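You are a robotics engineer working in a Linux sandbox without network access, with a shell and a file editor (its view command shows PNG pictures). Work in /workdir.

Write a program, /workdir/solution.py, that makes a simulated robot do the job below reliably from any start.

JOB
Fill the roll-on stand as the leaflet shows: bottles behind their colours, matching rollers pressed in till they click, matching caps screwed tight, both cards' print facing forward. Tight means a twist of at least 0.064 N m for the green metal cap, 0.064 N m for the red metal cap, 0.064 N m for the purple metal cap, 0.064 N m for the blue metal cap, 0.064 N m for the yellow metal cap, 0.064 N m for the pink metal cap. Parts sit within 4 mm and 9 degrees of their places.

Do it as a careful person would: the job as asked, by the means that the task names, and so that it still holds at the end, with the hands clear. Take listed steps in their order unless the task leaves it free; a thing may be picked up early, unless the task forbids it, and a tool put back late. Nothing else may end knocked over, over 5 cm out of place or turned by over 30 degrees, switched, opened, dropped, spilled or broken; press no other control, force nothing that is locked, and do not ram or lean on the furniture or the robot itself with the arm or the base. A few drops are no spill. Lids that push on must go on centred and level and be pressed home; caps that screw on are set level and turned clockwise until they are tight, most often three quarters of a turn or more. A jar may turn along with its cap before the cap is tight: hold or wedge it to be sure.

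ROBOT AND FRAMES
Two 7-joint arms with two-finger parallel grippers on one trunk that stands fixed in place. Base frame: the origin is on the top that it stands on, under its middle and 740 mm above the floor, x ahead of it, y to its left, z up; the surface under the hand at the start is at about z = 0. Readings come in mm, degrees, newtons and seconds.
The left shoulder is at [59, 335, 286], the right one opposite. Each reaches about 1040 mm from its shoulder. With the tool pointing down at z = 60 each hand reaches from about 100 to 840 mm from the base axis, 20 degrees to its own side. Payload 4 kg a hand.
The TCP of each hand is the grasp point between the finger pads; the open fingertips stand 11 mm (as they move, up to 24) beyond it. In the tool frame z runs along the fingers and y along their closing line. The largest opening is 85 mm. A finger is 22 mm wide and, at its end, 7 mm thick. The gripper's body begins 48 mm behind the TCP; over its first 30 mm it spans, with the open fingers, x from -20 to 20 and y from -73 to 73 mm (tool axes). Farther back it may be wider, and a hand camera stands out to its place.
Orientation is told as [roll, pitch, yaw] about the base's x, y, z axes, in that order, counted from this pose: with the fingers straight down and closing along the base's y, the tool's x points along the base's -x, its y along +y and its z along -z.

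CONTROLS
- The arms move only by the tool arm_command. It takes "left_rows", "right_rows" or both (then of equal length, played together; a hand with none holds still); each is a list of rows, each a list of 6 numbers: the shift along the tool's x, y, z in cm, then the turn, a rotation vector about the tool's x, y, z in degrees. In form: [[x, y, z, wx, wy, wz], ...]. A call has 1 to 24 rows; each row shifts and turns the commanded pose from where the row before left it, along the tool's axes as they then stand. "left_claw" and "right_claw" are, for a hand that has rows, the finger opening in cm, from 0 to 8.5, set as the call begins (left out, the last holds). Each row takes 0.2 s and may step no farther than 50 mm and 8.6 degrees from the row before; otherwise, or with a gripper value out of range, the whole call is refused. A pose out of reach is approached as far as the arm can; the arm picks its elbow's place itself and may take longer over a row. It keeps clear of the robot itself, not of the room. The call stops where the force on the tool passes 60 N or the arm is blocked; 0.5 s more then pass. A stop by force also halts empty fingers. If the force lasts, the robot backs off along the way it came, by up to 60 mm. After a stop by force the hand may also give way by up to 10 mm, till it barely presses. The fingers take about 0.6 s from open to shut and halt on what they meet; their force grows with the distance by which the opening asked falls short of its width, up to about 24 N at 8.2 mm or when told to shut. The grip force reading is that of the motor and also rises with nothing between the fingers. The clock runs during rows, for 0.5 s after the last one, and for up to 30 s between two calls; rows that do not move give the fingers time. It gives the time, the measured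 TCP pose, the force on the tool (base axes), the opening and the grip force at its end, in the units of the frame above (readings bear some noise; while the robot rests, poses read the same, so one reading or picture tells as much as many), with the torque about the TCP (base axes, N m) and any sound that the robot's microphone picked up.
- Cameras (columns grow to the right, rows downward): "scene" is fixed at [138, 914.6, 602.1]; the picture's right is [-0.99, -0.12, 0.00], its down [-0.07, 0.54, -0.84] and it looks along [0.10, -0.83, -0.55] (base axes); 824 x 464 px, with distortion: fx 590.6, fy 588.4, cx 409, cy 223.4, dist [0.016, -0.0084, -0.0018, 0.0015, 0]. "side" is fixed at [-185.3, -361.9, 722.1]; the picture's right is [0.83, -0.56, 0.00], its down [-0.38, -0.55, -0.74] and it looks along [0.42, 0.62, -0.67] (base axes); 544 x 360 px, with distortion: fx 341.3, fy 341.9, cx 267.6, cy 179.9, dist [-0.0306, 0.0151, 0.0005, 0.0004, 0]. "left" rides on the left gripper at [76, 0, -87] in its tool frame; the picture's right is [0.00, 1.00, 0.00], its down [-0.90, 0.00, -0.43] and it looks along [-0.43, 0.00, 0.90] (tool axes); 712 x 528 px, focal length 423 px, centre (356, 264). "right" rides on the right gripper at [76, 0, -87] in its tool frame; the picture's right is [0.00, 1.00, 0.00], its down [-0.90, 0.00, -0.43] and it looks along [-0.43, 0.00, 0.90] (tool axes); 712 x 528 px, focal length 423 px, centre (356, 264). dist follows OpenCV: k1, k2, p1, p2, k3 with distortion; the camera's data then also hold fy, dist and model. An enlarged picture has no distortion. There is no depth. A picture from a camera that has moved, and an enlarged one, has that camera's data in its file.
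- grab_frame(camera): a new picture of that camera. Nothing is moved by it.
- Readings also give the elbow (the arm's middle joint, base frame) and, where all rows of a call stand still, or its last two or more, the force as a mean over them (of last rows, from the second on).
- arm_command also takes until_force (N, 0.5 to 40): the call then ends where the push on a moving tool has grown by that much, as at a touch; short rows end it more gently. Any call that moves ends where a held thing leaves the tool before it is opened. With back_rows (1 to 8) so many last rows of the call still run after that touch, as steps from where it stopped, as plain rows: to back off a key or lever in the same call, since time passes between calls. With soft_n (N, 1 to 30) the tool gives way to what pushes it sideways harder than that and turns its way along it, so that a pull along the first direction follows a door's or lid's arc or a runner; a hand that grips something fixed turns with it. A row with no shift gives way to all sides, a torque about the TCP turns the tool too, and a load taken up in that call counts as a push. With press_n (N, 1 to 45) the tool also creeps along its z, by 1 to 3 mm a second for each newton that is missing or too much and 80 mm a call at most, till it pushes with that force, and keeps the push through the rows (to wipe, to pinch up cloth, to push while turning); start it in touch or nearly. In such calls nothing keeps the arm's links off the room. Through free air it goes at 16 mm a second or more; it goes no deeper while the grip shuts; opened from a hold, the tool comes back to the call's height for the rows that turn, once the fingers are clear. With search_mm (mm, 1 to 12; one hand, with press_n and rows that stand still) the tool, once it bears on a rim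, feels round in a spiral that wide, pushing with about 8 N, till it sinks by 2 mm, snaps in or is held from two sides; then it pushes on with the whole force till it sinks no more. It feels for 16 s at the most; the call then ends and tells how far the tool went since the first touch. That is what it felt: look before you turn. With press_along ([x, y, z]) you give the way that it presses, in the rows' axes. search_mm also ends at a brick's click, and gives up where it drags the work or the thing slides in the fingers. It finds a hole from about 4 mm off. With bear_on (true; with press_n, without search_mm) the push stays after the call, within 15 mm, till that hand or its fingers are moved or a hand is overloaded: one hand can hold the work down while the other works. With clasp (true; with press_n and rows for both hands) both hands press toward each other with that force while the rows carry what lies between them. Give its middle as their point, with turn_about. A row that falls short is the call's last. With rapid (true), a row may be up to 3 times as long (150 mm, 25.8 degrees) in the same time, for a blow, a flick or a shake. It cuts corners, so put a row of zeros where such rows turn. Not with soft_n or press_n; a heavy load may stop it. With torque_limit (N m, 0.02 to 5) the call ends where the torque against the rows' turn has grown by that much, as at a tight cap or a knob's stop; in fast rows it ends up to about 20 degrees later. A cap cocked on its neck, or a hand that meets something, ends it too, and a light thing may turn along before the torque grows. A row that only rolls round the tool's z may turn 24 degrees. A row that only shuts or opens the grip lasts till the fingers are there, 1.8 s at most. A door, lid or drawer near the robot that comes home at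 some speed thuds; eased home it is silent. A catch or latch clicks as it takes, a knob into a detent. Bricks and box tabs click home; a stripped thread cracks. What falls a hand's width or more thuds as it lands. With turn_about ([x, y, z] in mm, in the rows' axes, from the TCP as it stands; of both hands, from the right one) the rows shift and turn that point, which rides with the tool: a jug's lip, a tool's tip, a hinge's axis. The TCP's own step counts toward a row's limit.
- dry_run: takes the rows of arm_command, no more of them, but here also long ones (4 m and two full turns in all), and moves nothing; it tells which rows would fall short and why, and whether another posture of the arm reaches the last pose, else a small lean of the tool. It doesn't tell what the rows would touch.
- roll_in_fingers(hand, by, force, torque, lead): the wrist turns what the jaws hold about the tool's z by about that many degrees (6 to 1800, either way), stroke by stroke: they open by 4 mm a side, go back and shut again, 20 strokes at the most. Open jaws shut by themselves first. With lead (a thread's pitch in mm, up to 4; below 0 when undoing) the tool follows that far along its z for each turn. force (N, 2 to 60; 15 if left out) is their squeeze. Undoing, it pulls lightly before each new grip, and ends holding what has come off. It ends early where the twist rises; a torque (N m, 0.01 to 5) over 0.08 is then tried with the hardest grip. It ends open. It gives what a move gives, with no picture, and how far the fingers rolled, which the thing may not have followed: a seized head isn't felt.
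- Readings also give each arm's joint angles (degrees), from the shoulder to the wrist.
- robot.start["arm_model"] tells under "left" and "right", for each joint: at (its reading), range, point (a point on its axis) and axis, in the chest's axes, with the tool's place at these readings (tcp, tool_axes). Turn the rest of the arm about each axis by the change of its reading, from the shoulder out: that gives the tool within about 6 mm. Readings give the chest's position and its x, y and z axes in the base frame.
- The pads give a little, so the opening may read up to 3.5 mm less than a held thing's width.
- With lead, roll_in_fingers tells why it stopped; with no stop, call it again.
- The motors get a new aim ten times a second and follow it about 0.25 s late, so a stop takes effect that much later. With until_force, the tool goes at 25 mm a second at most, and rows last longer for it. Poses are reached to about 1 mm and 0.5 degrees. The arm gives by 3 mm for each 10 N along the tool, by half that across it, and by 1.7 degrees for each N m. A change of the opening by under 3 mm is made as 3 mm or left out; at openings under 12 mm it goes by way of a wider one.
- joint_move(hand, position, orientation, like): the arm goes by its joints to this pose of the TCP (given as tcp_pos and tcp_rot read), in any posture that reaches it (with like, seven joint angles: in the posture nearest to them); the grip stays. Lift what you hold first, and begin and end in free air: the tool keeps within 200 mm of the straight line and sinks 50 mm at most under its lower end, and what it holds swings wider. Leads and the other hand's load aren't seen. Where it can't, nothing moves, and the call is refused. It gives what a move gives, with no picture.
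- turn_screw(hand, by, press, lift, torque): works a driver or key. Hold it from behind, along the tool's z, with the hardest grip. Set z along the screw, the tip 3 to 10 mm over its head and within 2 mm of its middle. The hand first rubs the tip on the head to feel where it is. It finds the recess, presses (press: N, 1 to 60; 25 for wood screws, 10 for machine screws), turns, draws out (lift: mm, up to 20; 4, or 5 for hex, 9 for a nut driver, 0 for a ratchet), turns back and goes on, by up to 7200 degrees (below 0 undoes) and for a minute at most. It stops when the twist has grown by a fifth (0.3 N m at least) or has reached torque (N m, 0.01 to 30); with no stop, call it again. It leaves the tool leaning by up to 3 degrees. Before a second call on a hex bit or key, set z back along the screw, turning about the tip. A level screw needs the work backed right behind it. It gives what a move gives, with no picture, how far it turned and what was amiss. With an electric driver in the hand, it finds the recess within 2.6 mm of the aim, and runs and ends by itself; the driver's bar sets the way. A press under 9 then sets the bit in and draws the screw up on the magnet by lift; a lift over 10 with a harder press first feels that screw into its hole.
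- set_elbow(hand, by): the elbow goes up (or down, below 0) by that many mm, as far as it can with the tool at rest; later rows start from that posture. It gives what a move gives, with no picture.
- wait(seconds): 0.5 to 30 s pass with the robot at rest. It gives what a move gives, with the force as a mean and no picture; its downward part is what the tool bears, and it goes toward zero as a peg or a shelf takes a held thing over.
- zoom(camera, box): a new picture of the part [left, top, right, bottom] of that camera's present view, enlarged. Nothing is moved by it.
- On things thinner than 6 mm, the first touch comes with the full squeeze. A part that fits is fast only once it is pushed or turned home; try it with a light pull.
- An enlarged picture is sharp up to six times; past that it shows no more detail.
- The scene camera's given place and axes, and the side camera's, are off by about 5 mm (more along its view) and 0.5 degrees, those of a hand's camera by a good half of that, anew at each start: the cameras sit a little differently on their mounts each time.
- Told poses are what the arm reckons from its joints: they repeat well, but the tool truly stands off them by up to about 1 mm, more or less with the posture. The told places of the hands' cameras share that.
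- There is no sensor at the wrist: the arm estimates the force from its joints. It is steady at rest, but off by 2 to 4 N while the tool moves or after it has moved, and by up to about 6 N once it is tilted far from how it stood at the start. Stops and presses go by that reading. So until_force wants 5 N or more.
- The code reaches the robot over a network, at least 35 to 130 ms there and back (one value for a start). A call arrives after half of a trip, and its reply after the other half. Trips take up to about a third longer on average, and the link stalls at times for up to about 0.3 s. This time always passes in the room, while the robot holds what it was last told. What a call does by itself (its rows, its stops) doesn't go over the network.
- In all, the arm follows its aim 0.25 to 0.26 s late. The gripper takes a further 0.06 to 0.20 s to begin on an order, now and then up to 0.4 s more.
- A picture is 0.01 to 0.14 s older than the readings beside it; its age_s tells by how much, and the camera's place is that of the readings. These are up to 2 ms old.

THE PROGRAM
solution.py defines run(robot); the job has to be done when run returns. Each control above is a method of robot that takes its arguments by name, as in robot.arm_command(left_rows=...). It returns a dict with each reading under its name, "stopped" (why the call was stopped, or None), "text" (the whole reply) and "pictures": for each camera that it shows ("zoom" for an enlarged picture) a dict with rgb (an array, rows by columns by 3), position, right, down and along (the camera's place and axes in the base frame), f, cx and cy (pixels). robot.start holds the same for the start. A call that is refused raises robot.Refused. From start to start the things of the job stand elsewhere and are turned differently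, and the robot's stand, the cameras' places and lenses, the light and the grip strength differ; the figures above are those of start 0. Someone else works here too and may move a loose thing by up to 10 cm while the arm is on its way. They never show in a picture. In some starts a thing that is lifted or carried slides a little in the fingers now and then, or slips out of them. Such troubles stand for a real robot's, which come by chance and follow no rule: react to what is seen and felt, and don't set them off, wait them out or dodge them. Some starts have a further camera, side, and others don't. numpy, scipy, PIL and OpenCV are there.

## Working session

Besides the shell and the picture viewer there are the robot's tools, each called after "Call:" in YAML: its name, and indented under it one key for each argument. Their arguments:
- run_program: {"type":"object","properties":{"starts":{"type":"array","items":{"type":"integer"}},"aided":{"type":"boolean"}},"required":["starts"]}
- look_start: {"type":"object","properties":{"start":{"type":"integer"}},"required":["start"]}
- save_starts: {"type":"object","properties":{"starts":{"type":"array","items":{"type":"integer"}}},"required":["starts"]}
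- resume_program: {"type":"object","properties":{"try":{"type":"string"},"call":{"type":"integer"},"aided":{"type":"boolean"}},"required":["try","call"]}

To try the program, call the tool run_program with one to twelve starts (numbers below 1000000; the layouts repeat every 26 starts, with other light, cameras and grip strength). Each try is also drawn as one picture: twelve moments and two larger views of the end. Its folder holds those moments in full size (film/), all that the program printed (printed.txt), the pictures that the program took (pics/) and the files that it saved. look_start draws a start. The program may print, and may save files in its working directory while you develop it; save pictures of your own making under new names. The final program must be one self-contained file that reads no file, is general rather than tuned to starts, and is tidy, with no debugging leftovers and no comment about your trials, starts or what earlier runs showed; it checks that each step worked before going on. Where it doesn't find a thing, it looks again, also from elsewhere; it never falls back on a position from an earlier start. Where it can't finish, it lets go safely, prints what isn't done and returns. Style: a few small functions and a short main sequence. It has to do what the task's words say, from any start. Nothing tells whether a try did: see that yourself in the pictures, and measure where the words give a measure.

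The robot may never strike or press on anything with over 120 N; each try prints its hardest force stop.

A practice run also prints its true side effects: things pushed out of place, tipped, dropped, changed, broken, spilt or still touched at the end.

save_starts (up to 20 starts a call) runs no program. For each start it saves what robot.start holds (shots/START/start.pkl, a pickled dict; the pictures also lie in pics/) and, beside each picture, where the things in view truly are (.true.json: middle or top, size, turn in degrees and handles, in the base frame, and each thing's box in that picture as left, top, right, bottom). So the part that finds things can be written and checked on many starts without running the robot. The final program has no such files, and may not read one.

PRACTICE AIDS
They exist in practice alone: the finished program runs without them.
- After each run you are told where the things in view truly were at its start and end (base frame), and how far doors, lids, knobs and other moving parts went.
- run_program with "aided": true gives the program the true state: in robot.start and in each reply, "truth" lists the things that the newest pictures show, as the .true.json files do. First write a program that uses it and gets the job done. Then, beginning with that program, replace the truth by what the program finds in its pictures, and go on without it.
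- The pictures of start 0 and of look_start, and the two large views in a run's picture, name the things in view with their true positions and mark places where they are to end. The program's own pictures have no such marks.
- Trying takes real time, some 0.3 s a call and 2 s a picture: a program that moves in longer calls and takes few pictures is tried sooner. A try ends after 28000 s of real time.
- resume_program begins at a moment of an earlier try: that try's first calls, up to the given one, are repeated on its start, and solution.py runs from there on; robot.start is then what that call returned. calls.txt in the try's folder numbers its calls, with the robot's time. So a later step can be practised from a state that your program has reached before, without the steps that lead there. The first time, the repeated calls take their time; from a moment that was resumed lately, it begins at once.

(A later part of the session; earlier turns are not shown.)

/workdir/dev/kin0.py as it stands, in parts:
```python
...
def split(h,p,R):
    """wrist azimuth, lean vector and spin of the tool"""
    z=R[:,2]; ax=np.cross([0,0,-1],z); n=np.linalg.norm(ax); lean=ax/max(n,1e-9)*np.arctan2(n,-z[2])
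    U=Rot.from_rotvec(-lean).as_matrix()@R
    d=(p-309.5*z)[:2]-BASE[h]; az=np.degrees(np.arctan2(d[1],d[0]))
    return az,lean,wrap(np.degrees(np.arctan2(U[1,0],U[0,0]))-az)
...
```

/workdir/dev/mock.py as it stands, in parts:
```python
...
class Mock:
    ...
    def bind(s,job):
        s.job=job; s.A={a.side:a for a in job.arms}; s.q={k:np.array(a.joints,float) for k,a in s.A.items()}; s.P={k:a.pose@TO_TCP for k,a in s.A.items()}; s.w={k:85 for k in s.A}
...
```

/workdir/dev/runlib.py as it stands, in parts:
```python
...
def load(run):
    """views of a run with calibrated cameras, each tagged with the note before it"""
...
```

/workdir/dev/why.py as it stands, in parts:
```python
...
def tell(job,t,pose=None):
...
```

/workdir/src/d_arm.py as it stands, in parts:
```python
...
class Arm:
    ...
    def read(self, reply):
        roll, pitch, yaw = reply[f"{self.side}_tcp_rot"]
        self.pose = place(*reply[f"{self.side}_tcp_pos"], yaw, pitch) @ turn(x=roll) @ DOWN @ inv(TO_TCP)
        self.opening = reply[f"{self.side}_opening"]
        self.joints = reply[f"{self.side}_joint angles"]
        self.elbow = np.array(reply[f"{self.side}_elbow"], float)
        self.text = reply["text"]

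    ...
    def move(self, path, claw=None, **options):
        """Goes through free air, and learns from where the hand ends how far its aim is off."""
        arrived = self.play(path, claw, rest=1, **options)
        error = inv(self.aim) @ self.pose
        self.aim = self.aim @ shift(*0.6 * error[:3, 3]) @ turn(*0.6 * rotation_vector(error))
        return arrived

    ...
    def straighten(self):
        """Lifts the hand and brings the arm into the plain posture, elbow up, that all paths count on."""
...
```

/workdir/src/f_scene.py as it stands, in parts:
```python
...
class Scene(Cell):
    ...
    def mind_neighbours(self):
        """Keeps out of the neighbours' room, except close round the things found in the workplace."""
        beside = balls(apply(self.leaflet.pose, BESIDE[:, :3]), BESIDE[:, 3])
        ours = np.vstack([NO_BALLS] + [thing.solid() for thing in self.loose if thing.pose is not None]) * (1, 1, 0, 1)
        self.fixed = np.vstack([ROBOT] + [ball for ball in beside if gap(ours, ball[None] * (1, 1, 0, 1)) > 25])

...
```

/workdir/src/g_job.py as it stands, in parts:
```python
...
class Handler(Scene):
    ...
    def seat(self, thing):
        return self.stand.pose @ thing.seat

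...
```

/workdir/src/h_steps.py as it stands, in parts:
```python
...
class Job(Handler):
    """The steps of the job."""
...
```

Call:
run_program:
  starts: [27,28,29,30,31,33,35,36,42,43,47,49]
  aided: true

```text
start 27: the program ran to its end; ended at 1933 s after 1497 calls; force stops 0; side effects: none; picture: runs/032_start27/film.png
truly, at the start (base frame, mm): roll-on stand middle [237.0, 235.0, 16.0], turned -130.0 degrees; green roll-on bottle middle [308.0, 358.0, 34.0], turned -132.0 degrees; red roll-on bottle middle [396.0, 294.0, 34.0], turned -151.0 degrees; purple roll-on bottle middle [323.0, 404.0, 34.0], turned -106.0 degrees; blue roll-on bottle middle [366.0, 480.0, 34.0], turned -97.0 degrees; yellow roll-on bottle middle [193.0, 337.0, 34.0], turned -117.0 degrees; pink roll-on bottle middle [360.0, 381.0, 34.0], turned -148.0 degrees; header card middle [465.0, 220.0, 80.0], turned -124.0 degrees; price card middle [437.0, 239.0, 32.0], turned -124.0 degrees; green roller insert middle [11.0, 212.0, 6.0], turned 83.0 degrees; red roller insert middle [268.0, -50.0, 6.0], turned 117.0 degrees; purple roller insert middle [312.0, 94.0, 6.0], turned -104.0 degrees; blue roller insert middle [69.0, 232.0, 6.0], turned 17.0 degrees; yellow roller insert middle [113.0, 263.0, 6.0], turned -165.0 degrees; pink roller insert middle [203.0, -73.0, 6.0], turned -112.0 degrees; green metal cap middle [22.0, 79.0, 9.0], turned -72.0 degrees
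truly, at the end (base frame, mm): roll-on stand middle [241.0, 234.0, 16.0], turned -129.0 degrees; green roll-on bottle middle [292.0, 256.0, 42.0], turned -133.0 degrees; red roll-on bottle middle [262.0, 218.0, 42.0], turned 138.0 degrees; purple roll-on bottle middle [232.0, 181.0, 42.0], turned -43.0 degrees; blue roll-on bottle middle [254.0, 286.0, 42.0], turned -133.0 degrees; yellow roll-on bottle middle [224.0, 248.0, 42.0], turned -133.0 degrees; pink roll-on bottle middle [194.0, 211.0, 42.0], turned -133.0 degrees; header card middle [284.0, 200.0, 83.0], turned -128.0 degrees; price card middle [195.0, 272.0, 35.0], turned -128.0 degrees; green roller insert middle [292.0, 256.0, 78.0], turned -93.0 degrees; red roller insert middle [262.0, 218.0, 78.0], turned -107.0 degrees; purple roller insert middle [232.0, 181.0, 78.0], turned -158.0 degrees; blue roller insert middle [254.0, 286.0, 78.0], turned 108.0 degrees; yellow roller insert middle [224.0, 248.0, 78.0], turned -90.0 degrees; pink roller insert middle [194.0, 211.0, 78.0], turned -161.0 degrees; green metal cap middle [292.0, 256.0, 80.0], turned -55.0 degrees
real 2384 cpu 215

start 28: the program ran to its end; ended at 1682 s after 1427 calls; force stops 0; side effects: none; picture: runs/032_start28/film.png
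truly, at the start (base frame, mm): roll-on stand middle [236.0, 235.0, 16.0], turned 143.0 degrees; green roll-on bottle middle [388.0, 256.0, 34.0], turned -113.0 degrees; red roll-on bottle middle [467.0, 392.0, 34.0], turned 15.0 degrees; purple roll-on bottle middle [268.0, 384.0, 34.0], turned -130.0 degrees; blue roll-on bottle middle [359.0, 511.0, 34.0], turned -128.0 degrees; yellow roll-on bottle middle [350.0, 304.0, 34.0], turned -70.0 degrees; pink roll-on bottle middle [333.0, 398.0, 34.0], turned -158.0 degrees; header card middle [533.0, 294.0, 80.0], turned -110.0 degrees; price card middle [501.0, 306.0, 32.0], turned -110.0 degrees; green roller insert middle [278.0, -30.0, 6.0], turned 174.0 degrees; red roller insert middle [336.0, 89.0, 6.0], turned 140.0 degrees; purple roller insert middle [288.0, 120.0, 6.0], turned -138.0 degrees; blue roller insert middle [382.0, 60.0, 6.0], turned 148.0 degrees; yellow roller insert middle [6.0, 98.0, 6.0], turned 97.0 degrees; pink roller insert middle [384.0, 143.0, 6.0], turned -156.0 degrees; green metal cap middle [114.0, -40.0, 15.0], turned -103.0 degrees
truly, at the end (base frame, mm): roll-on stand middle [230.0, 224.0, 16.0], turned 142.0 degrees; green roll-on bottle middle [252.0, 174.0, 42.0], turned -131.0 degrees; red roll-on bottle middle [214.0, 203.0, 42.0], turned -132.0 degrees; purple roll-on bottle middle [176.0, 233.0, 42.0], turned -132.0 degrees; blue roll-on bottle middle [281.0, 212.0, 42.0], turned 139.0 degrees; yellow roll-on bottle middle [243.0, 241.0, 42.0], turned -42.0 degrees; pink roll-on bottle middle [205.0, 271.0, 42.0], turned -132.0 degrees; header card middle [197.0, 181.0, 83.0], turned 142.0 degrees; price card middle [266.0, 271.0, 35.0], turned 142.0 degrees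; green roller insert middle [252.0, 174.0, 80.0], turned -159.0 degrees; blue roller insert middle [281.0, 212.0, 78.0], turned -133.0 degrees; yellow roller insert middle [243.0, 241.0, 78.0], turned 93.0 degrees; green metal cap middle [252.0, 174.0, 80.0], turned -137.0 degrees; red metal cap middle [214.0, 203.0, 80.0], turned -155.0 degrees; purple metal cap middle [176.0, 233.0, 80.0], turned -132.0 degrees; blue metal cap middle [281.0, 212.0, 80.0], turned -115.0 degrees
real 2231 cpu 195

start 29: the program ran to its end; ended at 1509 s after 1214 calls; force stops 0; side effects: none; picture: runs/032_start29/film.png
truly, at the start (base frame, mm): roll-on stand middle [255.0, 142.0, 16.0], turned -89.0 degrees; green roll-on bottle middle [251.0, 303.0, 34.0], turned 19.0 degrees; red roll-on bottle middle [151.0, 296.0, 34.0], turned -112.0 degrees; purple roll-on bottle middle [149.0, 356.0, 34.0], turned 106.0 degrees; blue roll-on bottle middle [208.0, 416.0, 34.0], turned -83.0 degrees; yellow roll-on bottle middle [217.0, 342.0, 34.0], turned -79.0 degrees; pink roll-on bottle middle [189.0, 284.0, 34.0], turned -87.0 degrees; header card middle [362.0, 366.0, 80.0], turned -105.0 degrees; price card middle [329.0, 374.0, 32.0], turned -105.0 degrees; green roller insert middle [360.0, 210.0, 6.0], turned -7.0 degrees; red roller insert middle [386.0, 91.0, 6.0], turned 123.0 degrees; purple roller insert middle [136.0, -136.0, 6.0], turned -147.0 degrees; blue roller insert middle [219.0, -181.0, 6.0], turned 72.0 degrees; yellow roller insert middle [432.0, 68.0, 6.0], turned -124.0 degrees; pink roller insert middle [458.0, -141.0, 6.0], turned -105.0 degrees; green metal cap middle [208.0, -103.0, 9.0], turned 5.0 degrees
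truly, at the end (base frame, mm): roll-on stand middle [257.0, 145.0, 16.0], turned -89.0 degrees; green roll-on bottle middle [282.0, 194.0, 42.0], turned -4.0 degrees; red roll-on bottle middle [283.0, 146.0, 42.0], turned -94.0 degrees; purple roll-on bottle middle [283.0, 98.0, 42.0], turned 87.0 degrees; blue roll-on bottle middle [234.0, 193.0, 42.0], turned -93.0 degrees; yellow roll-on bottle middle [235.0, 145.0, 42.0], turned 176.0 degrees; pink roll-on bottle middle [235.0, 97.0, 42.0], turned -94.0 degrees; header card middle [312.0, 147.0, 83.0], turned -90.0 degrees; price card middle [197.0, 145.0, 35.0], turned -89.0 degrees; green roller insert middle [282.0, 194.0, 78.0], turned -113.0 degrees; red roller insert middle [283.0, 146.0, 78.0], turned -138.0 degrees; purple roller insert middle [283.0, 98.0, 78.0], turned -166.0 degrees; blue roller insert middle [234.0, 193.0, 78.0], turned 159.0 degrees; yellow roller insert middle [235.0, 145.0, 78.0], turned -140.0 degrees; pink roller insert middle [235.0, 97.0, 78.0], turned -167.0 degrees; green metal cap middle [282.0, 194.0, 80.0], turned -6.0 degrees
real 1717 cpu 124

start 30: the program ran to its end; ended at 1980 s after 1567 calls; force stops 0; side effects: none; picture: runs/032_start30/film.png
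truly, at the start (base frame, mm): roll-on stand middle [238.0, 46.0, 16.0], turned 23.0 degrees; green roll-on bottle middle [284.0, 203.0, 34.0], turned -90.0 degrees; red roll-on bottle middle [154.0, 306.0, 34.0], turned -108.0 degrees; purple roll-on bottle middle [121.0, 200.0, 34.0], turned -65.0 degrees; blue roll-on bottle middle [178.0, 239.0, 34.0], turned -95.0 degrees; yellow roll-on bottle middle [226.0, 206.0, 34.0], turned -103.0 degrees; pink roll-on bottle middle [278.0, 286.0, 34.0], turned -120.0 degrees; header card middle [384.0, 284.0, 80.0], turned -104.0 degrees; price card middle [351.0, 292.0, 32.0], turned -104.0 degrees; green roller insert middle [128.0, -230.0, 6.0], turned 164.0 degrees; red roller insert middle [270.0, -325.0, 6.0], turned 54.0 degrees; purple roller insert middle [134.0, -171.0, 6.0], turned -12.0 degrees; blue roller insert middle [371.0, 143.0, 6.0], turned 102.0 degrees; yellow roller insert middle [398.0, -8.0, 6.0], turned -166.0 degrees; pink roller insert middle [99.0, -121.0, 6.0], turned 158.0 degrees; green metal cap middle [278.0, -269.0, 9.0], turned 57.0 degrees
truly, at the end (base frame, mm): roll-on stand middle [234.0, 59.0, 16.0], turned 20.0 degrees; green roll-on bottle middle [180.0, 66.0, 42.0], turned -162.0 degrees; red roll-on bottle middle [225.0, 83.0, 42.0], turned -74.0 degrees; purple roll-on bottle middle [270.0, 100.0, 42.0], turned -74.0 degrees; blue roll-on bottle middle [197.0, 21.0, 42.0], turned 17.0 degrees; yellow roll-on bottle middle [242.0, 38.0, 42.0], turned -74.0 degrees; pink roll-on bottle middle [287.0, 55.0, 42.0], turned -164.0 degrees; header card middle [434.0, 264.0, 24.0], turned -119.0 degrees; price card middle [350.0, 292.0, 32.0], turned -104.0 degrees; green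 metal cap middle [180.0, 66.0, 80.0], turned -115.0 degrees; red metal cap middle [225.0, 83.0, 80.0], turned -137.0 degrees; purple metal cap middle [270.0, 100.0, 80.0], turned -71.0 degrees; blue metal cap middle [197.0, 21.0, 80.0], turned -69.0 degrees; yellow metal cap middle [242.0, 38.0, 80.0], turned -91.0 degrees; pink metal cap middle [287.0, 55.0, 80.0], turned -68.0 degrees; roller block middle [333.0, -155.0, 10.0], turned -90.0 degrees
failed deliver header card 1602
failed deliver price card 1610
failed deliver header card 1786
failed deliver price card 1793
failed deliver header card 1958
failed deliver price card 1965
Not done: the header card isn't set in
Not done: the price card isn't set in
real 2264 cpu 120

start 31: the program ran to its end; ended at 1585 s after 1311 calls; force stops 0; side effects: none; picture: runs/032_start31/film.png
truly, at the start (base frame, mm): roll-on stand middle [262.0, 121.0, 16.0], turned -136.0 degrees; green roll-on bottle middle [296.0, 306.0, 34.0], turned -162.0 degrees; red roll-on bottle middle [469.0, 329.0, 34.0], turned -141.0 degrees; purple roll-on bottle middle [245.0, 277.0, 34.0], turned -154.0 degrees; blue roll-on bottle middle [318.0, 366.0, 34.0], turned -149.0 degrees; yellow roll-on bottle middle [235.0, 325.0, 34.0], turned 155.0 degrees; pink roll-on bottle middle [369.0, 241.0, 34.0], turned 164.0 degrees; header card middle [477.0, 206.0, 80.0], turned -143.0 degrees; price card middle [456.0, 233.0, 32.0], turned -143.0 degrees; green roller insert middle [287.0, -15.0, 6.0], turned 110.0 degrees; red roller insert middle [175.0, 236.0, 6.0], turned -53.0 degrees; purple roller insert middle [163.0, -18.0, 6.0], turned 49.0 degrees; blue roller insert middle [89.0, -110.0, 6.0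], turned 86.0 degrees; yellow roller insert middle [73.0, -147.0, 6.0], turned -141.0 degrees; pink roller insert middle [41.0, 206.0, 6.0], turned -64.0 degrees; green metal cap middle [78.0, 158.0, 9.0], turned -109.0 degrees
truly, at the end (base frame, mm): roll-on stand middle [255.0, 111.0, 16.0], turned -137.0 degrees; green roll-on bottle middle [308.0, 125.0, 42.0], turned -140.0 degrees; red roll-on bottle middle [273.0, 92.0, 42.0], turned -141.0 degrees; purple roll-on bottle middle [238.0, 59.0, 42.0], turned 128.0 degrees; blue roll-on bottle middle [276.0, 160.0, 42.0], turned 129.0 degrees; yellow roll-on bottle middle [240.0, 127.0, 42.0], turned 128.0 degrees; pink roll-on bottle middle [205.0, 95.0, 42.0], turned 128.0 degrees; header card middle [293.0, 70.0, 83.0], turned -137.0 degrees; price card middle [215.0, 155.0, 35.0], turned -137.0 degrees; green roller insert middle [308.0, 125.0, 78.0], turned 172.0 degrees; red roller insert middle [273.0, 92.0, 78.0], turned 81.0 degrees; purple roller insert middle [238.0, 59.0, 78.0], turned 56.0 degrees; blue roller insert middle [276.0, 160.0, 78.0], turned 116.0 degrees; yellow roller insert middle [240.0, 127.0, 78.0], turned 177.0 degrees; pink roller insert middle [205.0, 95.0, 78.0], turned 69.0 degrees; green metal cap middle [308.0, 125.0, 80.0], turned -160.0 degrees
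real 1838 cpu 135

start 33: the program ran to its end; ended at 1529 s after 1262 calls; force stops 0; side effects: none; picture: runs/032_start33/film.png
truly, at the start (base frame, mm): roll-on stand middle [229.0, 176.0, 16.0], turned -90.0 degrees; green roll-on bottle middle [379.0, 241.0, 34.0], turned -124.0 degrees; red roll-on bottle middle [154.0, 394.0, 34.0], turned -71.0 degrees; purple roll-on bottle middle [257.0, 402.0, 34.0], turned -9.0 degrees; blue roll-on bottle middle [274.0, 303.0, 34.0], turned -76.0 degrees; yellow roll-on bottle middle [75.0, 173.0, 34.0], turned -58.0 degrees; pink roll-on bottle middle [238.0, 365.0, 34.0], turned -89.0 degrees; header card middle [426.0, 363.0, 80.0], turned -115.0 degrees; price card middle [395.0, 377.0, 32.0], turned -115.0 degrees; green roller insert middle [163.0, 35.0, 6.0], turned 67.0 degrees; red roller insert middle [255.0, 60.0, 6.0], turned 134.0 degrees; purple roller insert middle [110.0, -171.0, 6.0], turned -41.0 degrees; blue roller insert middle [346.0, 97.0, 6.0], turned -18.0 degrees; yellow roller insert middle [305.0, -210.0, 6.0], turned -177.0 degrees; pink roller insert middle [101.0, -25.0, 6.0], turned -15.0 degrees; green metal cap middle [105.0, -99.0, 15.0], turned -67.0 degrees
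truly, at the end (base frame, mm): roll-on stand middle [231.0, 176.0, 16.0], turned -91.0 degrees; green roll-on bottle middle [258.0, 223.0, 42.0], turned -95.0 degrees; red roll-on bottle middle [257.0, 175.0, 42.0], turned -96.0 degrees; purple roll-on bottle middle [256.0, 127.0, 42.0], turned -95.0 degrees; blue roll-on bottle middle [210.0, 224.0, 42.0], turned -5.0 degrees; yellow roll-on bottle middle [209.0, 176.0, 42.0], turned -96.0 degrees; pink roll-on bottle middle [208.0, 128.0, 42.0], turned -96.0 degrees; header card middle [288.0, 174.0, 83.0], turned -91.0 degrees; price card middle [171.0, 178.0, 35.0], turned -91.0 degrees; green roller insert middle [258.0, 223.0, 78.0], turned 100.0 degrees; red roller insert middle [257.0, 175.0, 78.0], turned -130.0 degrees; purple roller insert middle [256.0, 127.0, 78.0], turned 174.0 degrees; blue roller insert middle [210.0, 224.0, 78.0], turned 160.0 degrees; yellow roller insert middle [209.0, 176.0, 78.0], turned 161.0 degrees; pink roller insert middle [208.0, 128.0, 78.0], turned -85.0 degrees; green metal cap middle [258.0, 223.0, 80.0], turned -126.0 degrees
real 1695 cpu 98

start 35: the program ran to its end; ended at 1642 s after 1403 calls; force stops 0; side effects: none; picture: runs/032_start35/film.png
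truly, at the start (base frame, mm): roll-on stand middle [311.0, -309.0, 16.0], turned -89.0 degrees; green roll-on bottle middle [296.0, -159.0, 34.0], turned -70.0 degrees; red roll-on bottle middle [381.0, -137.0, 34.0], turned -126.0 degrees; purple roll-on bottle middle [115.0, -203.0, 34.0], turned -95.0 degrees; blue roll-on bottle middle [177.0, -100.0, 34.0], turned -82.0 degrees; yellow roll-on bottle middle [125.0, -245.0, 34.0], turned -61.0 degrees; pink roll-on bottle middle [177.0, -240.0, 34.0], turned -7.0 degrees; header card middle [524.0, -153.0, 80.0], turned -112.0 degrees; price card middle [492.0, -140.0, 32.0], turned -112.0 degrees; green roller insert middle [338.0, -605.0, 6.0], turned -172.0 degrees; red roller insert middle [427.0, -360.0, 6.0], turned -8.0 degrees; purple roller insert middle [76.0, -470.0, 6.0], turned -150.0 degrees; blue roller insert middle [175.0, -341.0, 6.0], turned -50.0 degrees; yellow roller insert middle [164.0, -582.0, 6.0], turned -5.0 degrees; pink roller insert middle [223.0, -676.0, 6.0], turned 61.0 degrees; green metal cap middle [203.0, -494.0, 15.0], turned -88.0 degrees
truly, at the end (base frame, mm): roll-on stand middle [313.0, -305.0, 16.0], turned -89.0 degrees; green roll-on bottle middle [338.0, -256.0, 42.0], turned -94.0 degrees; red roll-on bottle middle [339.0, -304.0, 42.0], turned 176.0 degrees; purple roll-on bottle middle [339.0, -352.0, 42.0], turned -93.0 degrees; blue roll-on bottle middle [290.0, -257.0, 42.0], turned -93.0 degrees; yellow roll-on bottle middle [291.0, -305.0, 42.0], turned 86.0 degrees; pink roll-on bottle middle [291.0, -353.0, 42.0], turned -3.0 degrees; header card middle [369.0, -305.0, 83.0], turned -89.0 degrees; price card middle [253.0, -306.0, 35.0], turned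 -89.0 degrees; green roller insert middle [338.0, -256.0, 78.0], turned -137.0 degrees; red roller insert middle [339.0, -304.0, 78.0], turned -141.0 degrees; blue roller insert middle [290.0, -257.0, 78.0], turned -32.0 degrees; yellow roller insert middle [291.0, -305.0, 78.0], turned 143.0 degrees; pink roller insert middle [291.0, -353.0, 78.0], turned -165.0 degrees; green metal cap middle [338.0, -256.0, 80.0], turned -82.0 degrees; red metal cap middle [339.0, -304.0, 80.0], turned -158.0 degrees
real 1865 cpu 125

start 36: the program ran to its end; ended at 2027 s after 1635 calls; force stops 0; side effects: none; picture: runs/032_start36/film.png
truly, at the start (base frame, mm): roll-on stand middle [282.0, -322.0, 16.0], turned -71.0 degrees; green roll-on bottle middle [326.0, -190.0, 34.0], turned -99.0 degrees; red roll-on bottle middle [189.0, -101.0, 34.0], turned -89.0 degrees; purple roll-on bottle middle [139.0, -153.0, 34.0], turned -85.0 degrees; blue roll-on bottle middle [147.0, -89.0, 34.0], turned -75.0 degrees; yellow roll-on bottle middle [162.0, -232.0, 34.0], turned -63.0 degrees; pink roll-on bottle middle [268.0, -153.0, 34.0], turned -52.0 degrees; header card middle [464.0, -224.0, 80.0], turned -84.0 degrees; price card middle [430.0, -227.0, 32.0], turned -84.0 degrees; green roller insert middle [393.0, -631.0, 6.0], turned -174.0 degrees; red roller insert middle [470.0, -352.0, 6.0], turned -14.0 degrees; purple roller insert middle [311.0, -651.0, 6.0], turned -35.0 degrees; blue roller insert middle [476.0, -419.0, 6.0], turned 162.0 degrees; yellow roller insert middle [473.0, -505.0, 6.0], turned 179.0 degrees; pink roller insert middle [205.0, -448.0, 6.0], turned -37.0 degrees; green metal cap middle [186.0, -496.0,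 15.0], turned -122.0 degrees
truly, at the end (base frame, mm): roll-on stand middle [285.0, -319.0, 16.0], turned -72.0 degrees; green roll-on bottle middle [295.0, -265.0, 42.0], turned -77.0 degrees; red roll-on bottle middle [310.0, -311.0, 42.0], turned -166.0 degrees; purple roll-on bottle middle [325.0, -356.0, 42.0], turned -165.0 degrees; blue roll-on bottle middle [249.0, -280.0, 42.0], turned -76.0 degrees; yellow roll-on bottle middle [264.0, -326.0, 42.0], turned -77.0 degrees; pink roll-on bottle middle [279.0, -371.0, 42.0], turned 14.0 degrees; header card middle [339.0, -302.0, 83.0], turned -72.0 degrees; price card middle [228.0, -338.0, 35.0], turned -72.0 degrees; green roller insert middle [295.0, -265.0, 78.0], turned -135.0 degrees; red roller insert middle [310.0, -311.0, 78.0], turned -28.0 degrees; purple roller insert middle [325.0, -356.0, 78.0], turned -153.0 degrees; blue roller insert middle [249.0, -280.0, 78.0], turned 64.0 degrees; yellow roller insert middle [264.0, -326.0, 78.0], turned 149.0 degrees; pink roller insert middle [279.0, -371.0, 78.0], turned -123.0 degrees; green metal cap middle [295.0, -265.0, 80.0], turned -152.0 degrees
real 2434 cpu 161

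start 42: the program ran to its end; ended at 1891 s after 1389 calls; force stops 0; side effects: none; picture: runs/032_start42/film.png
truly, at the start (base frame, mm): roll-on stand middle [254.0, 198.0, 16.0], turned -127.0 degrees; green roll-on bottle middle [414.0, 303.0, 34.0], turned -113.0 degrees; red roll-on bottle middle [461.0, 401.0, 34.0], turned -136.0 degrees; purple roll-on bottle middle [303.0, 463.0, 34.0], turned -122.0 degrees; blue roll-on bottle middle [442.0, 469.0, 34.0], turned -106.0 degrees; yellow roll-on bottle middle [196.0, 319.0, 34.0], turned -53.0 degrees; pink roll-on bottle middle [373.0, 427.0, 34.0], turned -138.0 degrees; header card middle [528.0, 259.0, 80.0], turned -110.0 degrees; price card middle [496.0, 271.0, 32.0], turned -110.0 degrees; green roller insert middle [133.0, -63.0, 6.0], turned -101.0 degrees; red roller insert middle [150.0, 350.0, 6.0], turned -18.0 degrees; purple roller insert middle [293.0, -45.0, 6.0], turned -109.0 degrees; blue roller insert middle [356.0, 85.0, 6.0], turned 12.0 degrees; yellow roller insert middle [57.0, 182.0, 6.0], turned 156.0 degrees; pink roller insert middle [82.0, -13.0, 6.0], turned -15.0 degrees; green metal cap middle [22.0, 160.0, 9.0], turned -32.0 degrees
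truly, at the end (base frame, mm): roll-on stand middle [258.0, 194.0, 16.0], turned -129.0 degrees; green roll-on bottle middle [309.0, 215.0, 42.0], turned -134.0 degrees; red roll-on bottle middle [278.0, 178.0, 42.0], turned -134.0 degrees; purple roll-on bottle middle [248.0, 141.0, 42.0], turned -134.0 degrees; blue roll-on bottle middle [272.0, 245.0, 42.0], turned -134.0 degrees; yellow roll-on bottle middle [241.0, 208.0, 42.0], turned -44.0 degrees; pink roll-on bottle middle [211.0, 171.0, 42.0], turned -130.0 degrees; header card middle [302.0, 159.0, 83.0], turned -130.0 degrees; price card middle [212.0, 232.0, 35.0], turned -129.0 degrees; green roller insert middle [309.0, 215.0, 78.0], turned 105.0 degrees; red roller insert middle [278.0, 178.0, 78.0], turned -98.0 degrees; purple roller insert middle [248.0, 141.0, 78.0], turned -164.0 degrees; blue roller insert middle [272.0, 245.0, 78.0], turned 89.0 degrees; yellow roller insert middle [241.0, 208.0, 78.0], turned 123.0 degrees; pink roller insert middle [82.0, -13.0, 6.0], turned -15.0 degrees; green metal cap middle [309.0, 215.0, 80.0], turned 163.0 degrees
failed deliver pink roller 990
failed deliver pink roller 992
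failed deliver pink roller 994
Not done: the pink roller isn't set on
Not done: the pink roller isn't pressed in
Not done: the pink cap isn't set on
Not done: the pink cap isn't screwed tight
real 2408 cpu 226

start 43: the program ran to its end; ended at 1661 s after 1313 calls; force stops 0; side effects: none; picture: runs/032_start43/film.png
truly, at the start (base frame, mm): roll-on stand middle [249.0, -342.0, 16.0], turned -87.0 degrees; green roll-on bottle middle [291.0, -224.0, 34.0], turned -96.0 degrees; red roll-on bottle middle [239.0, -211.0, 34.0], turned -77.0 degrees; purple roll-on bottle middle [101.0, -178.0, 34.0], turned -71.0 degrees; blue roll-on bottle middle [94.0, -105.0, 34.0], turned 84.0 degrees; yellow roll-on bottle middle [143.0, -291.0, 34.0], turned -87.0 degrees; pink roll-on bottle middle [180.0, -224.0, 34.0], turned -93.0 degrees; header card middle [409.0, -261.0, 80.0], turned -90.0 degrees; price card middle [375.0, -261.0, 32.0], turned -90.0 degrees; green roller insert middle [358.0, -379.0, 6.0], turned -163.0 degrees; red roller insert middle [122.0, -613.0, 6.0], turned 40.0 degrees; purple roller insert middle [417.0, -435.0, 6.0], turned 84.0 degrees; blue roller insert middle [426.0, -521.0, 6.0], turned 136.0 degrees; yellow roller insert middle [260.0, -680.0, 6.0], turned 148.0 degrees; pink roller insert middle [404.0, -604.0, 6.0], turned -36.0 degrees; green metal cap middle [169.0, -645.0, 9.0], turned 121.0 degrees
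truly, at the end (base frame, mm): roll-on stand middle [253.0, -344.0, 16.0], turned -90.0 degrees; green roll-on bottle middle [279.0, -296.0, 42.0], turned -94.0 degrees; red roll-on bottle middle [279.0, -344.0, 42.0], turned -4.0 degrees; purple roll-on bottle middle [279.0, -392.0, 42.0], turned -4.0 degrees; blue roll-on bottle middle [231.0, -296.0, 42.0], turned -4.0 degrees; yellow roll-on bottle middle [231.0, -344.0, 42.0], turned -94.0 degrees; pink roll-on bottle middle [231.0, -392.0, 42.0], turned -94.0 degrees; header card middle [311.0, -344.0, 83.0], turned -90.0 degrees; price card middle [193.0, -344.0, 35.0], turned -90.0 degrees; green roller insert middle [279.0, -296.0, 78.0], turned 20.0 degrees; red roller insert middle [279.0, -344.0, 78.0], turned -38.0 degrees; purple roller insert middle [279.0, -392.0, 78.0], turned -45.0 degrees; blue roller insert middle [231.0, -296.0, 78.0], turned -37.0 degrees; yellow roller insert middle [231.0, -344.0, 78.0], turned 161.0 degrees; pink roller insert middle [231.0, -392.0, 78.0], turned -168.0 degrees; green metal cap middle [279.0, -296.0, 80.0], turned 56.0 degrees
real 1885 cpu 110

start 47: the program ran to its end; ended at 1868 s after 1503 calls; force stops 0; side effects: none; picture: runs/032_start47/film.png
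truly, at the start (base frame, mm): roll-on stand middle [211.0, -487.0, 16.0], turned -97.0 degrees; green roll-on bottle middle [323.0, -412.0, 34.0], turned -53.0 degrees; purple roll-on bottle middle [46.0, -426.0, 34.0], turned -68.0 degrees; blue roll-on bottle middle [9.0, -262.0, 34.0], turned -55.0 degrees; yellow roll-on bottle middle [172.0, -370.0, 34.0], turned -96.0 degrees; pink roll-on bottle middle [194.0, -287.0, 34.0], turned -59.0 degrees; header card middle [327.0, -267.0, 80.0], turned -99.0 degrees; price card middle [294.0, -262.0, 32.0], turned -99.0 degrees; green roller insert middle [371.0, -454.0, 6.0], turned -97.0 degrees; red roller insert middle [108.0, -524.0, 6.0], turned -157.0 degrees; purple roller insert middle [332.0, -536.0, 6.0], turned -72.0 degrees; blue roller insert middle [75.0, -708.0, 6.0], turned -65.0 degrees; yellow roller insert middle [276.0, -810.0, 6.0], turned 112.0 degrees; pink roller insert middle [370.0, -735.0, 6.0], turned -130.0 degrees; green metal cap middle [209.0, -815.0, 9.0], turned 179.0 degrees; red metal cap middle [221.0, -709.0, 15.0], turned -72.0 degrees
truly, at the end (base frame, mm): roll-on stand middle [194.0, -488.0, 16.0], turned -127.0 degrees; green roll-on bottle middle [243.0, -465.0, 42.0], turned -131.0 degrees; red roll-on bottle middle [215.0, -503.0, 42.0], turned 139.0 degrees; purple roll-on bottle middle [186.0, -542.0, 42.0], turned -131.0 degrees; blue roll-on bottle middle [205.0, -436.0, 42.0], turned 49.0 degrees; yellow roll-on bottle middle [172.0, -368.0, 34.0], turned -97.0 degrees; pink roll-on bottle middle [147.0, -513.0, 42.0], turned -132.0 degrees; header card middle [238.0, -520.0, 83.0], turned -127.0 degrees; price card middle [146.0, -452.0, 35.0], turned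 -127.0 degrees; yellow roller insert middle [276.0, -810.0, 6.0], turned 112.0 degrees; green metal cap middle [243.0, -465.0, 80.0], turned -57.0 degrees; red metal cap middle [215.0, -503.0, 80.0], turned -57.0 degrees; purple metal cap middle [186.0, -542.0, 80.0], turned -162.0 degrees; blue metal cap middle [205.0, -436.0, 80.0], turned -18.0 degrees; yellow metal cap middle [240.0, -604.0, 15.0], turned -89.0 degrees; pink metal cap middle [147.0, -513.0, 80.0], turned -70.0 degrees
failed deliver yellow bottle 572
failed deliver yellow bottle 645
failed deliver yellow bottle 686
Not done: the yellow bottle isn't set in
Not done: the yellow roller isn't set on
Not done: the yellow roller isn't pressed in
Not done: the yellow cap isn't set on
Not done: the yellow cap isn't screwed tight
real 2340 cpu 227

start 49: the program ran to its end; ended at 1445 s after 1182 calls; force stops 0; side effects: none; picture: runs/032_start49/film.png
truly, at the start (base frame, mm): roll-on stand middle [220.0, 131.0, 16.0], turned -92.0 degrees; green roll-on bottle middle [241.0, 256.0, 34.0], turned -98.0 degrees; red roll-on bottle middle [146.0, 385.0, 34.0], turned -88.0 degrees; purple roll-on bottle middle [295.0, 256.0, 34.0], turned -71.0 degrees; blue roll-on bottle middle [186.0, 332.0, 34.0], turned -79.0 degrees; yellow roll-on bottle middle [106.0, 155.0, 34.0], turned -16.0 degrees; pink roll-on bottle middle [246.0, 306.0, 34.0], turned -105.0 degrees; header card middle [404.0, 277.0, 80.0], turned -72.0 degrees; price card middle [372.0, 266.0, 32.0], turned -72.0 degrees; green roller insert middle [326.0, 114.0, 6.0], turned 130.0 degrees; red roller insert middle [407.0, 109.0, 6.0], turned -8.0 degrees; purple roller insert middle [307.0, 5.0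, 6.0], turned 95.0 degrees; blue roller insert middle [119.0, -114.0, 6.0], turned 177.0 degrees; yellow roller insert middle [297.0, -240.0, 6.0], turned 43.0 degrees; pink roller insert middle [139.0, -220.0, 6.0], turned -152.0 degrees; green metal cap middle [192.0, -145.0, 15.0], turned -57.0 degrees
truly, at the end (base frame, mm): roll-on stand middle [223.0, 133.0, 16.0], turned -92.0 degrees; green roll-on bottle middle [251.0, 180.0, 42.0], turned -96.0 degrees; red roll-on bottle middle [249.0, 132.0, 42.0], turned 174.0 degrees; purple roll-on bottle middle [247.0, 84.0, 42.0], turned -96.0 degrees; blue roll-on bottle middle [203.0, 182.0, 42.0], turned -97.0 degrees; yellow roll-on bottle middle [201.0, 134.0, 42.0], turned -6.0 degrees; pink roll-on bottle middle [199.0, 86.0, 42.0], turned -97.0 degrees; header card middle [280.0, 130.0, 83.0], turned -92.0 degrees; price card middle [163.0, 135.0, 35.0], turned -92.0 degrees; green roller insert middle [251.0, 180.0, 78.0], turned -138.0 degrees; red roller insert middle [249.0, 132.0, 78.0], turned -100.0 degrees; purple roller insert middle [247.0, 84.0, 78.0], turned -170.0 degrees; blue roller insert middle [203.0, 182.0, 78.0], turned 160.0 degrees; pink roller insert middle [199.0, 86.0, 78.0], turned -176.0 degrees; green metal cap middle [251.0, 180.0, 80.0], turned -25.0 degrees; red metal cap middle [249.0, 132.0, 80.0], turned -88.0 degrees
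real 1618 cpu 91
```

```bash
cd /workdir; echo == 28; grep -E "# (pressed|lowered|seated|in hand).*" runs/032_start28/log.txt | grep -A3 -B2 "green roller" | cut -c1-170; awk '/===== press green roller/{f=1} /===== press red/{f=0} f' runs/032_start28/log.txt | grep -v "zoom\|dry" | sed 's/J\[[^]]*\]//' | cut -c1-200; grep -h "# pressed" runs/032_start*/log.txt | awk '{print $5, int($6*2)/2, $7}' | sort | uniq -c
```

```text
== 28
   # seated pink bottle [ 0.9 -0.8  1.4] 0.58
   # lowered to -0.6 aim -2.5
   # in hand green roller [0. 0. 0.] 0.0 ('true', array([-1.3, -0.3,  0.8]), 1)
   # lowered to -1.8 aim -4.5
   # seated green roller [ 1.2  0.6 -1.1] 0.58
   # in hand red roller [ 0.2 -0.2  0.5] 1.0 ('true', array([ 0.1,  0.3, -0.7]), 0)
   # lowered to -1.4 aim -4.5
   # seated red roller [ 0.1 -0.  -1. ] 0.67
--
   # lowered to -0.6 aim -2.5
   # seated pink roller [ 0.1 -0.3 -0.5] 0.71
   # pressed green roller False 87.6 0
   # pressed red roller True 87.5 0
   # pressed purple roller True 87.4 0
   # pressed blue roller True 87.2 0
   # ===== press green roller
   # call 786
[883.4] arm_c l n11 p[328.3 484.9 224.1] r[  -0.   -0. -130.] F0.2 w21.2   
[886.8] arm_c r n14 p[261.5 183.3 139.5] r[  0.   0. -36.] F-0.6 w0.0  {'right_claw': 0.0} 
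   # stand [-0.7 -0.8 -0.2 -0.1] 0.93
[888.0] arm_c r n2 p[261.7 182.7 120.3] r[  0.   0. -37.] F-1.3 w0.0   
[890.5] arm_c r n10 p[262.7 184.9 111.6] r[  1.   0. -37.] F21.7 w0.0  {'press_n': 21, 'press_along': [0.0, 0.0, 1.0]} 
   # pressed green roller False 87.6 0
[891.2] arm_c r n1 p[261.9 182.2 128.3] r[  0.   0. -37.] F-1.5 w0.0   
      1 False 87.5 0
      1 False 93.5 0
      1 False 97.5 0
     11 True 87 0
      1 True 87.5 -15
     51 True 87.5 0
      1 True 88 -15
      5 True 88 0
```

```bash
cd /workdir; awk '/===== deliver header card/{f=1} /===== deliver price/{exit} f' runs/032_start30/log.txt | grep -v "zoom\|dry" | sed 's/J\[[^]]*\]//' | cut -c1-220 | head -24; for s in 27 28 29 30 31 33 35 36 42 43 47 49; do echo -n "$s: "; grep -h "left the tool\|thud" runs/032_start$s/log.txt | cut -c1-9 | tr '\n' ' '; grep -h "LOST" runs/032_start$s/log.txt | cut -c15-40 | tr '\n' ';'; echo; done
```

```text
   # ===== deliver header card
   # call 1147
[1391.4] arm_c l n10 p[328.6 355.2 167.1] r[   0.    0. -170.] F-1.5 w27.6   
   # check card holder [367.5 288.7  -0.2] [ 1.   0.4 -0.1] [ 0.   0.  -0.5] 0.83
[1395.5] arm_c l n15 p[384.8 284.  208.4] r[ 0. -0. 76.] F-0.1 w15.6  {'left_claw': 1.6} 
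   # plan header card left 46 2 14 0 1 [ -8.  327.2 138.9   0.   -0.  -96. ] [-54.7 268.1 141.4   0.   -0.   74.8]
   # check card holder [367.5 287.8  -0.2] [-0.  -0.9 -0.1] [0.  0.  0.3] 0.67
[1397.9] arm_c l n3 p[384.1 282.8 174.9] r[-0.  0. 76.] F-0.4 w15.6  {'until_force': 10} 
[1399.2] arm_c l n2 p[383.9 284.3 162.5] r[-0.  0. 77.] F0.5 w15.6  {'until_force': 10} 
[1400.5] arm_c l n2 p[384.5 284.3 162.5] r[-0.  0. 77.] F0.6 w2.4  {'left_claw': 0.0} 
   # took header card [ 0.5 -0.2 -0.4] [-0.1  0.   0.2] 2.4
[1401.5] arm_c l n2 p[384.5 283.7 208.2] r[ 0.  0. 77.] F-1.6 w2.4   
[1403.3] arm_c l n3 p[384.4 284.8 265.4] r[-0.  0. 76.] F-0.8 w2.4   
[1407.0] arm_c l n3 p[384.6 285.5 190.5] r[ 0.  0. 76.] F0.3 w2.4  {'until_force': 10} 
[1407.8] arm_c l n1 p[385.5 285.  189.5] r[-0.  0. 76.] F8.3 w2.4   
   # lowered to 27.0 aim 23.5
   # set down header card True 2.4 [385.5 285.  165.5]
[1409.0] arm_c l n3 p[383.9 284.6 189.6] r[-0.  0. 76.] F0.2 w10.8  {'left_claw': 1.1} 
[1409.9] arm_c l n2 p[384.1 284.4 235.1] r[-0. -0. 76.] F-0.3 w10.8   
[1412.7] arm_c l n9 p[258.8 567.  223.7] r[ -0.   0. 134.] F0.1 w10.8   
[1418.2] arm_c r n24 p[ 369.9 -444.9  262.7] r[  0.  -0. 140.] F1.5 w39.2   
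[1423.6] arm_c r n24 p[272.3 105.5 167.2] r[ -0.   0. -54.] F0.5 w39.2   
[1424.9] arm_c r n4 p[320.8 230.4 166.1] r[ -0.  -0. -50.] F-0.1 w39.2   
[1427.3] set_e r n0 p[320.7 230.8 165.7] r[ -0.   0. -50.] F-1.0 w39.2  {'hand': 'right', 'by': 300} 
27: 
28: 
29: 
30: 
31: 
33: 
35: 
36: 
42: 
43: 
47: 
49: 
```

```bash
cd /workdir; awk '/===== deliver yellow bottle/{f=1} /===== deliver pink bottle/{exit} f' runs/032_start47/log.txt | grep "#" | cut -c1-150 | head -30; echo; grep -E "# (screw|stand|stroke|rolled)" runs/032_start47/log.txt | awk '/screw/{f=1;printf "\n%s %s %s %s:",$3,$5,$6,$7} f&&/stand/{gsub(/[\[\]]/," ");printf " s%s",$6} f&&/stroke/{printf " [%s]",$3} f&&/rolled/{printf " R%s",$3}'; echo; grep -B6 -A3 "False 9[37]" runs/032_start*/log.txt | grep -v "zoom\|dry" | sed 's/J\[[^]]*\]//; s/runs.032_//' | cut -c1-170
```

```text
   # ===== deliver yellow bottle
   # call 474
   # check yellow bottle [ 171.1 -368.5   34. ] [-1.3  0.1  0. ] [ 0.   0.  -2.3] 1.0
   # plan yellow bottle right 50 20 14 0 5 [-11.1 306.6  38.7   3.8  34.8   4.9] [-68.4 373.2  38.3  24.7  24.7  23.4]
   # check yellow bottle [ 170.  -369.3   34. ] [-1.  -0.8  0.1] [0.  0.  3.2] 0.83
   # check yellow bottle [ 170.3 -369.3   34. ] [0.3 0.  0. ] [ 0.   0.  -3.4] 1.0
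   # plan yellow bottle right 47 20 14 0 5 [-11.4 306.   38.7   3.9  34.8   5. ] [-68.4 373.2  38.3  24.7  24.7  23.4]
   # check yellow bottle [ 169.9 -369.4   34. ] [-0.4 -0.1  0.1] [0. 0. 3.] 0.83
   # check yellow bottle [ 170.4 -369.    34. ] [0.5 0.4 0. ] [ 0.   0.  -2.8] 1.0
   # plan yellow bottle right 48 20 14 0 5 [-11.2 306.   38.7   3.8  34.8   5. ] [-68.4 373.2  38.3  24.7  24.7  23.4]
   # check yellow bottle [ 170.2 -369.4   34. ] [-0.1 -0.4  0.1] [0.  0.  2.7] 0.88
   # check yellow bottle [ 170.5 -369.1   34. ] [0.2 0.3 0. ] [ 0.   0.  -2.5] 1.0
   # plan yellow bottle right 48 20 14 0 5 [-11.1 306.1  38.7   3.7  34.8   5.1] [-68.4 373.2  38.3  24.7  24.7  23.4]
   # check yellow bottle [ 169.8 -369.4   34. ] [-0.7 -0.3  0.1] [0. 0. 3.] 0.83
   # check yellow bottle [ 170.5 -369.1   34. ] [0.7 0.3 0. ] [ 0.   0.  -3.3] 1.0
   # plan yellow bottle right 47 20 14 0 5 [-11.3 306.2  38.7   3.8  34.8   5. ] [-68.4 373.2  38.3  24.7  24.7  23.4]
   # check yellow bottle [ 170.1 -369.3   34. ] [-0.5 -0.2  0.1] [0. 0. 3.] 0.83
   # check yellow bottle [ 170.6 -369.    34. ] [0.5 0.2 0. ] [ 0.  0. -3.] 1.0
   # plan yellow bottle right 48 20 14 0 5 [-11.3 306.3  38.7   3.8  34.8   5. ] [-68.4 373.2  38.3  24.7  24.7  23.4]
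   # check yellow bottle [ 169.9 -369.1   34. ] [-0.7 -0.1  0.1] [0.  0.  2.9] 0.83
   # check yellow bottle [ 170.5 -369.2   33.9] [ 0.6 -0.1  0. ] [ 0.   0.  -2.8] 1.0
   # plan yellow bottle right 47 20 14 0 5 [-11.3 306.2  38.7   3.8  34.8   5.1] [-68.4 373.2  38.3  24.7  24.7  23.4]
   # check yellow bottle [ 170.  -369.3   34. ] [-0.5 -0.   0.1] [0.  0.  2.6] 0.88
   # check yellow bottle [ 170.8 -369.1   34. ] [0.8 0.2 0. ] [ 0.   0.  -2.4] 1.0
   # plan yellow bottle right 48 20 14 0 5 [-11.1 306.5  38.7   3.7  34.8   5.1] [-68.4 373.2  38.3  24.7  24.7  23.4]
   # check yellow bottle [ 170.1 -369.5   34. ] [-0.7 -0.4  0.1] [0.  0.  2.6] 0.88
   # FAILED deliver yellow bottle


green right 10 -18: s-0.2 s0.3 [115] s-0.1 [230] s-0.2 [345] s-0.2 [460] s0.3 [575] s0.1 [690] s0.1 [790]
red right 10 0: s-2.7 s-19.7 s0. [115] s-0.1 [230] s-0. [345] s0. [460] s0. [575] s-0.1 [690] s0. R20.0 s0.1 [706]
purple right 10 0: s0. s-0. [115] s-0.3 [230] s-0.1 [345] s-0.1 [460] s-0.3 [575] s-0.1 [690] s-0. R20.0 s-0.1 [706]
blue right 7 -18: s0. s0.2 [86] s0. [172] s-0.1 [259] s-0. [345] s-0.1 [431] s-0. [518] s0. [604] s-0.1 [690] s0. [740] s-0. [790]
pink right 10 -18: s-2. s-0.1 [115] s0.1 [230] s0. [345] s-0.2 [460] s-0.1 [575] s0.1 [690] s-0.1 [790] s-7.6 s-0.1 s0.5 s-0.
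start27/log.txt-[890.8] arm_c l n7 p[294.  258.4 144.8] r[   1.   -2. -123.] F14.3 w0.0  {'left_claw': 0.0} 
start27/log.txt-   # stand [ 0.2  0.8  0.1 -0.6] 1.0
start27/log.txt-[892.0] arm_c l n2 p[293.3 255.7 125.1] r[   1.   -2. -123.] F19.8 w0.0   
start27/log.txt-[894.6] arm_c l n10 p[292.4 256.  121.9] r[   1.   -1. -122.] F21.4 w0.0  {'press_n': 21, 'press_along': [0.0, 0.0, 1.0]} 
start27/log.txt:   # pressed green roller False 97.9 0
start27/log.txt-[895.4] arm_c l n1 p[292.4 258.9 146.8] r[   0.    0. -123.] F8.6 w0.0   
start27/log.txt-[904.5] arm_c l n7 p[287.3 259.  138. ] r[ -0.   1. -78.] F11.9 w0.0  {'left_claw': 0.0} 
start27/log.txt-   # stand [ 0.6 -0.3  0.1  0. ] 1.0
start27/log.txt-[905.7] arm_c l n2 p[291.2 255.7 122.2] r[  0.  -0. -78.] F18.7 w0.0   
start27/log.txt-[908.3] arm_c l n10 p[292.3 254.6 117.6] r[  0.  -1. -78.] F19.2 w0.0  {'press_n': 21, 'press_along': [0.0, 0.0, 1.0]} 
start27/log.txt:   # pressed green roller False 93.6 0
start27/log.txt-[909.0] arm_c l n1 p[290.9 258.9 141.5] r[  0.   1. -78.] F4.6 w0.0   
start27/log.txt-[912.1] arm_c l n11 p[260.9 554.  233.4] r[  2.   0. -10.] F-0.2 w0.0   
```

```bash
cd /workdir/dev; export OMP_NUM_THREADS=1; cat > st.py <<'E'
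from why import *
def at_state(run,state):
    n=int(run.split('start')[1]); lib.refit=refit
    R=Mock(n%26); R.start=pickle.load(open(f'/workdir/runs/{run}/start.pkl','rb')); job=Job(R); R.bind(job)
    st=pickle.load(open(f'/workdir/runs/{run}/{state}.pkl','rb')); names={t.name:t for t in job.things}
    for t in job.things: b,t.local,t.last_seen=st['things'][t.name]; t.base=b and names[b]
    job.mind_neighbours(); job.check=lambda *a:True; job.check_stand=lambda *a:True; job.in_hand=lambda a,t,h:h
    job.lower=lambda arm,hand,d:(arm.move([hand]),0)[1]; job.look_for=lambda *a:False; job.in_seat=lambda *a:True
    for a in job.arms: a.picture=lambda *a:None; a.straighten()
    return R,job,names
def state_of(run,what,k=0):
    L=open(f'/workdir/runs/{run}/log.txt').read().split('\n'); I=[i for i,l in enumerate(L) if '===== '+what in l]
    return 'state'+L[I[k]+1].split()[-1]
if __name__=='__main__':
  for run,name in (('032_start30','header card'),('032_start42','pink roller'),('032_start47','yellow bottle')):
    R,job,N=at_state(run,state_of(run,'deliver '+name)); t=N[name]; tell(job,t); print('  seat'); tell(job,t,job.seat(t))
E
timeout 300 python3 st.py
```

```text
header card [383. 284.  80.] bench [-291.  -97.   80.] axis [0. 0. 1.]
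   right [(61, 'robot', 7), (61, 'robot', 1), (59, 'robot', 9), (59, 'robot', 3)] {'floor/reach': 1, 'reach': 4, 'spin': 1}
   left [(56, 'robot', 9), (56, 'robot', 8), (56, 'robot', 4), (56, 'robot', 3)] {}
  seat
header card [383. 284.  80.] bench [-291.  -97.   80.] axis [0. 0. 1.]
   right [(48, 'red cap', 5), (48, 'red cap', 0), (45, 'red cap', 7), (45, 'red cap', 6)] {}
   left [(48, 'red cap', 5), (48, 'red cap', 0), (45, 'red cap', 7), (45, 'red cap', 6)] {}
pink roller [ 82. -13.   6.] bench [ 268. -203.    5.] axis [-0.2 -1.   0. ]
   right [(0, 'robot', 13), (0, 'robot', 12), (-3, 'blue cap', 12), (-12, 'robot', 13)] {'reach': 5, 'spin': 11, 'floor/reach': 11}
   left [(0, 'robot', 13), (0, 'robot', 12), (-3, 'blue cap', 13), (-3, 'blue cap', 12)] {'spin': 8, 'reach': 4, 'floor/reach': 13}
  seat
pink roller [ 82. -13.   6.] bench [ 268. -203.    5.] axis [-0.2 -1.   0. ]
   right [(8, 'pink bottle', 0), (8, 'pink bottle', 0), (8, 'pink bottle', 0), (8, 'pink bottle', 0)] {'reach': 31, 'floor/reach': 2}
   left [(8, 'pink bottle', 0), (8, 'pink bottle', 0), (8, 'pink bottle', 0), (8, 'pink bottle', 0)] {'reach': 27}
yellow bottle [ 172. -369.   34.] bench [-232. -247.   34.] axis [0. 0. 1.]
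   right [(1, 'header card', 5), (1, 'header card', 4), (1, 'blue bottle', 5), (-2, 'green bottle', 6)] {'reach': 21, 'spin': 1}
   left [(12, 'stand', 0), (-9, 'robot', 0), (-10, 'robot', 1), (-31, 'robot', 0)] {'spin': 2, 'reach': 16}
  seat
yellow bottle [ 172. -369.   34.] bench [-232. -247.   34.] axis [0. 0. 1.]
   right [(4, 'red bottle', 2), (4, 'blue bottle', 2), (0, 'purple bottle', 4), (-1, 'red bottle', 4)] {'reach': 16, 'spin': 4}
   left [(4, 'red bottle', 2), (4, 'red bottle', 1), (-1, 'blue bottle', 4), (-1, 'blue bottle', 3)] {'reach': 24}
```

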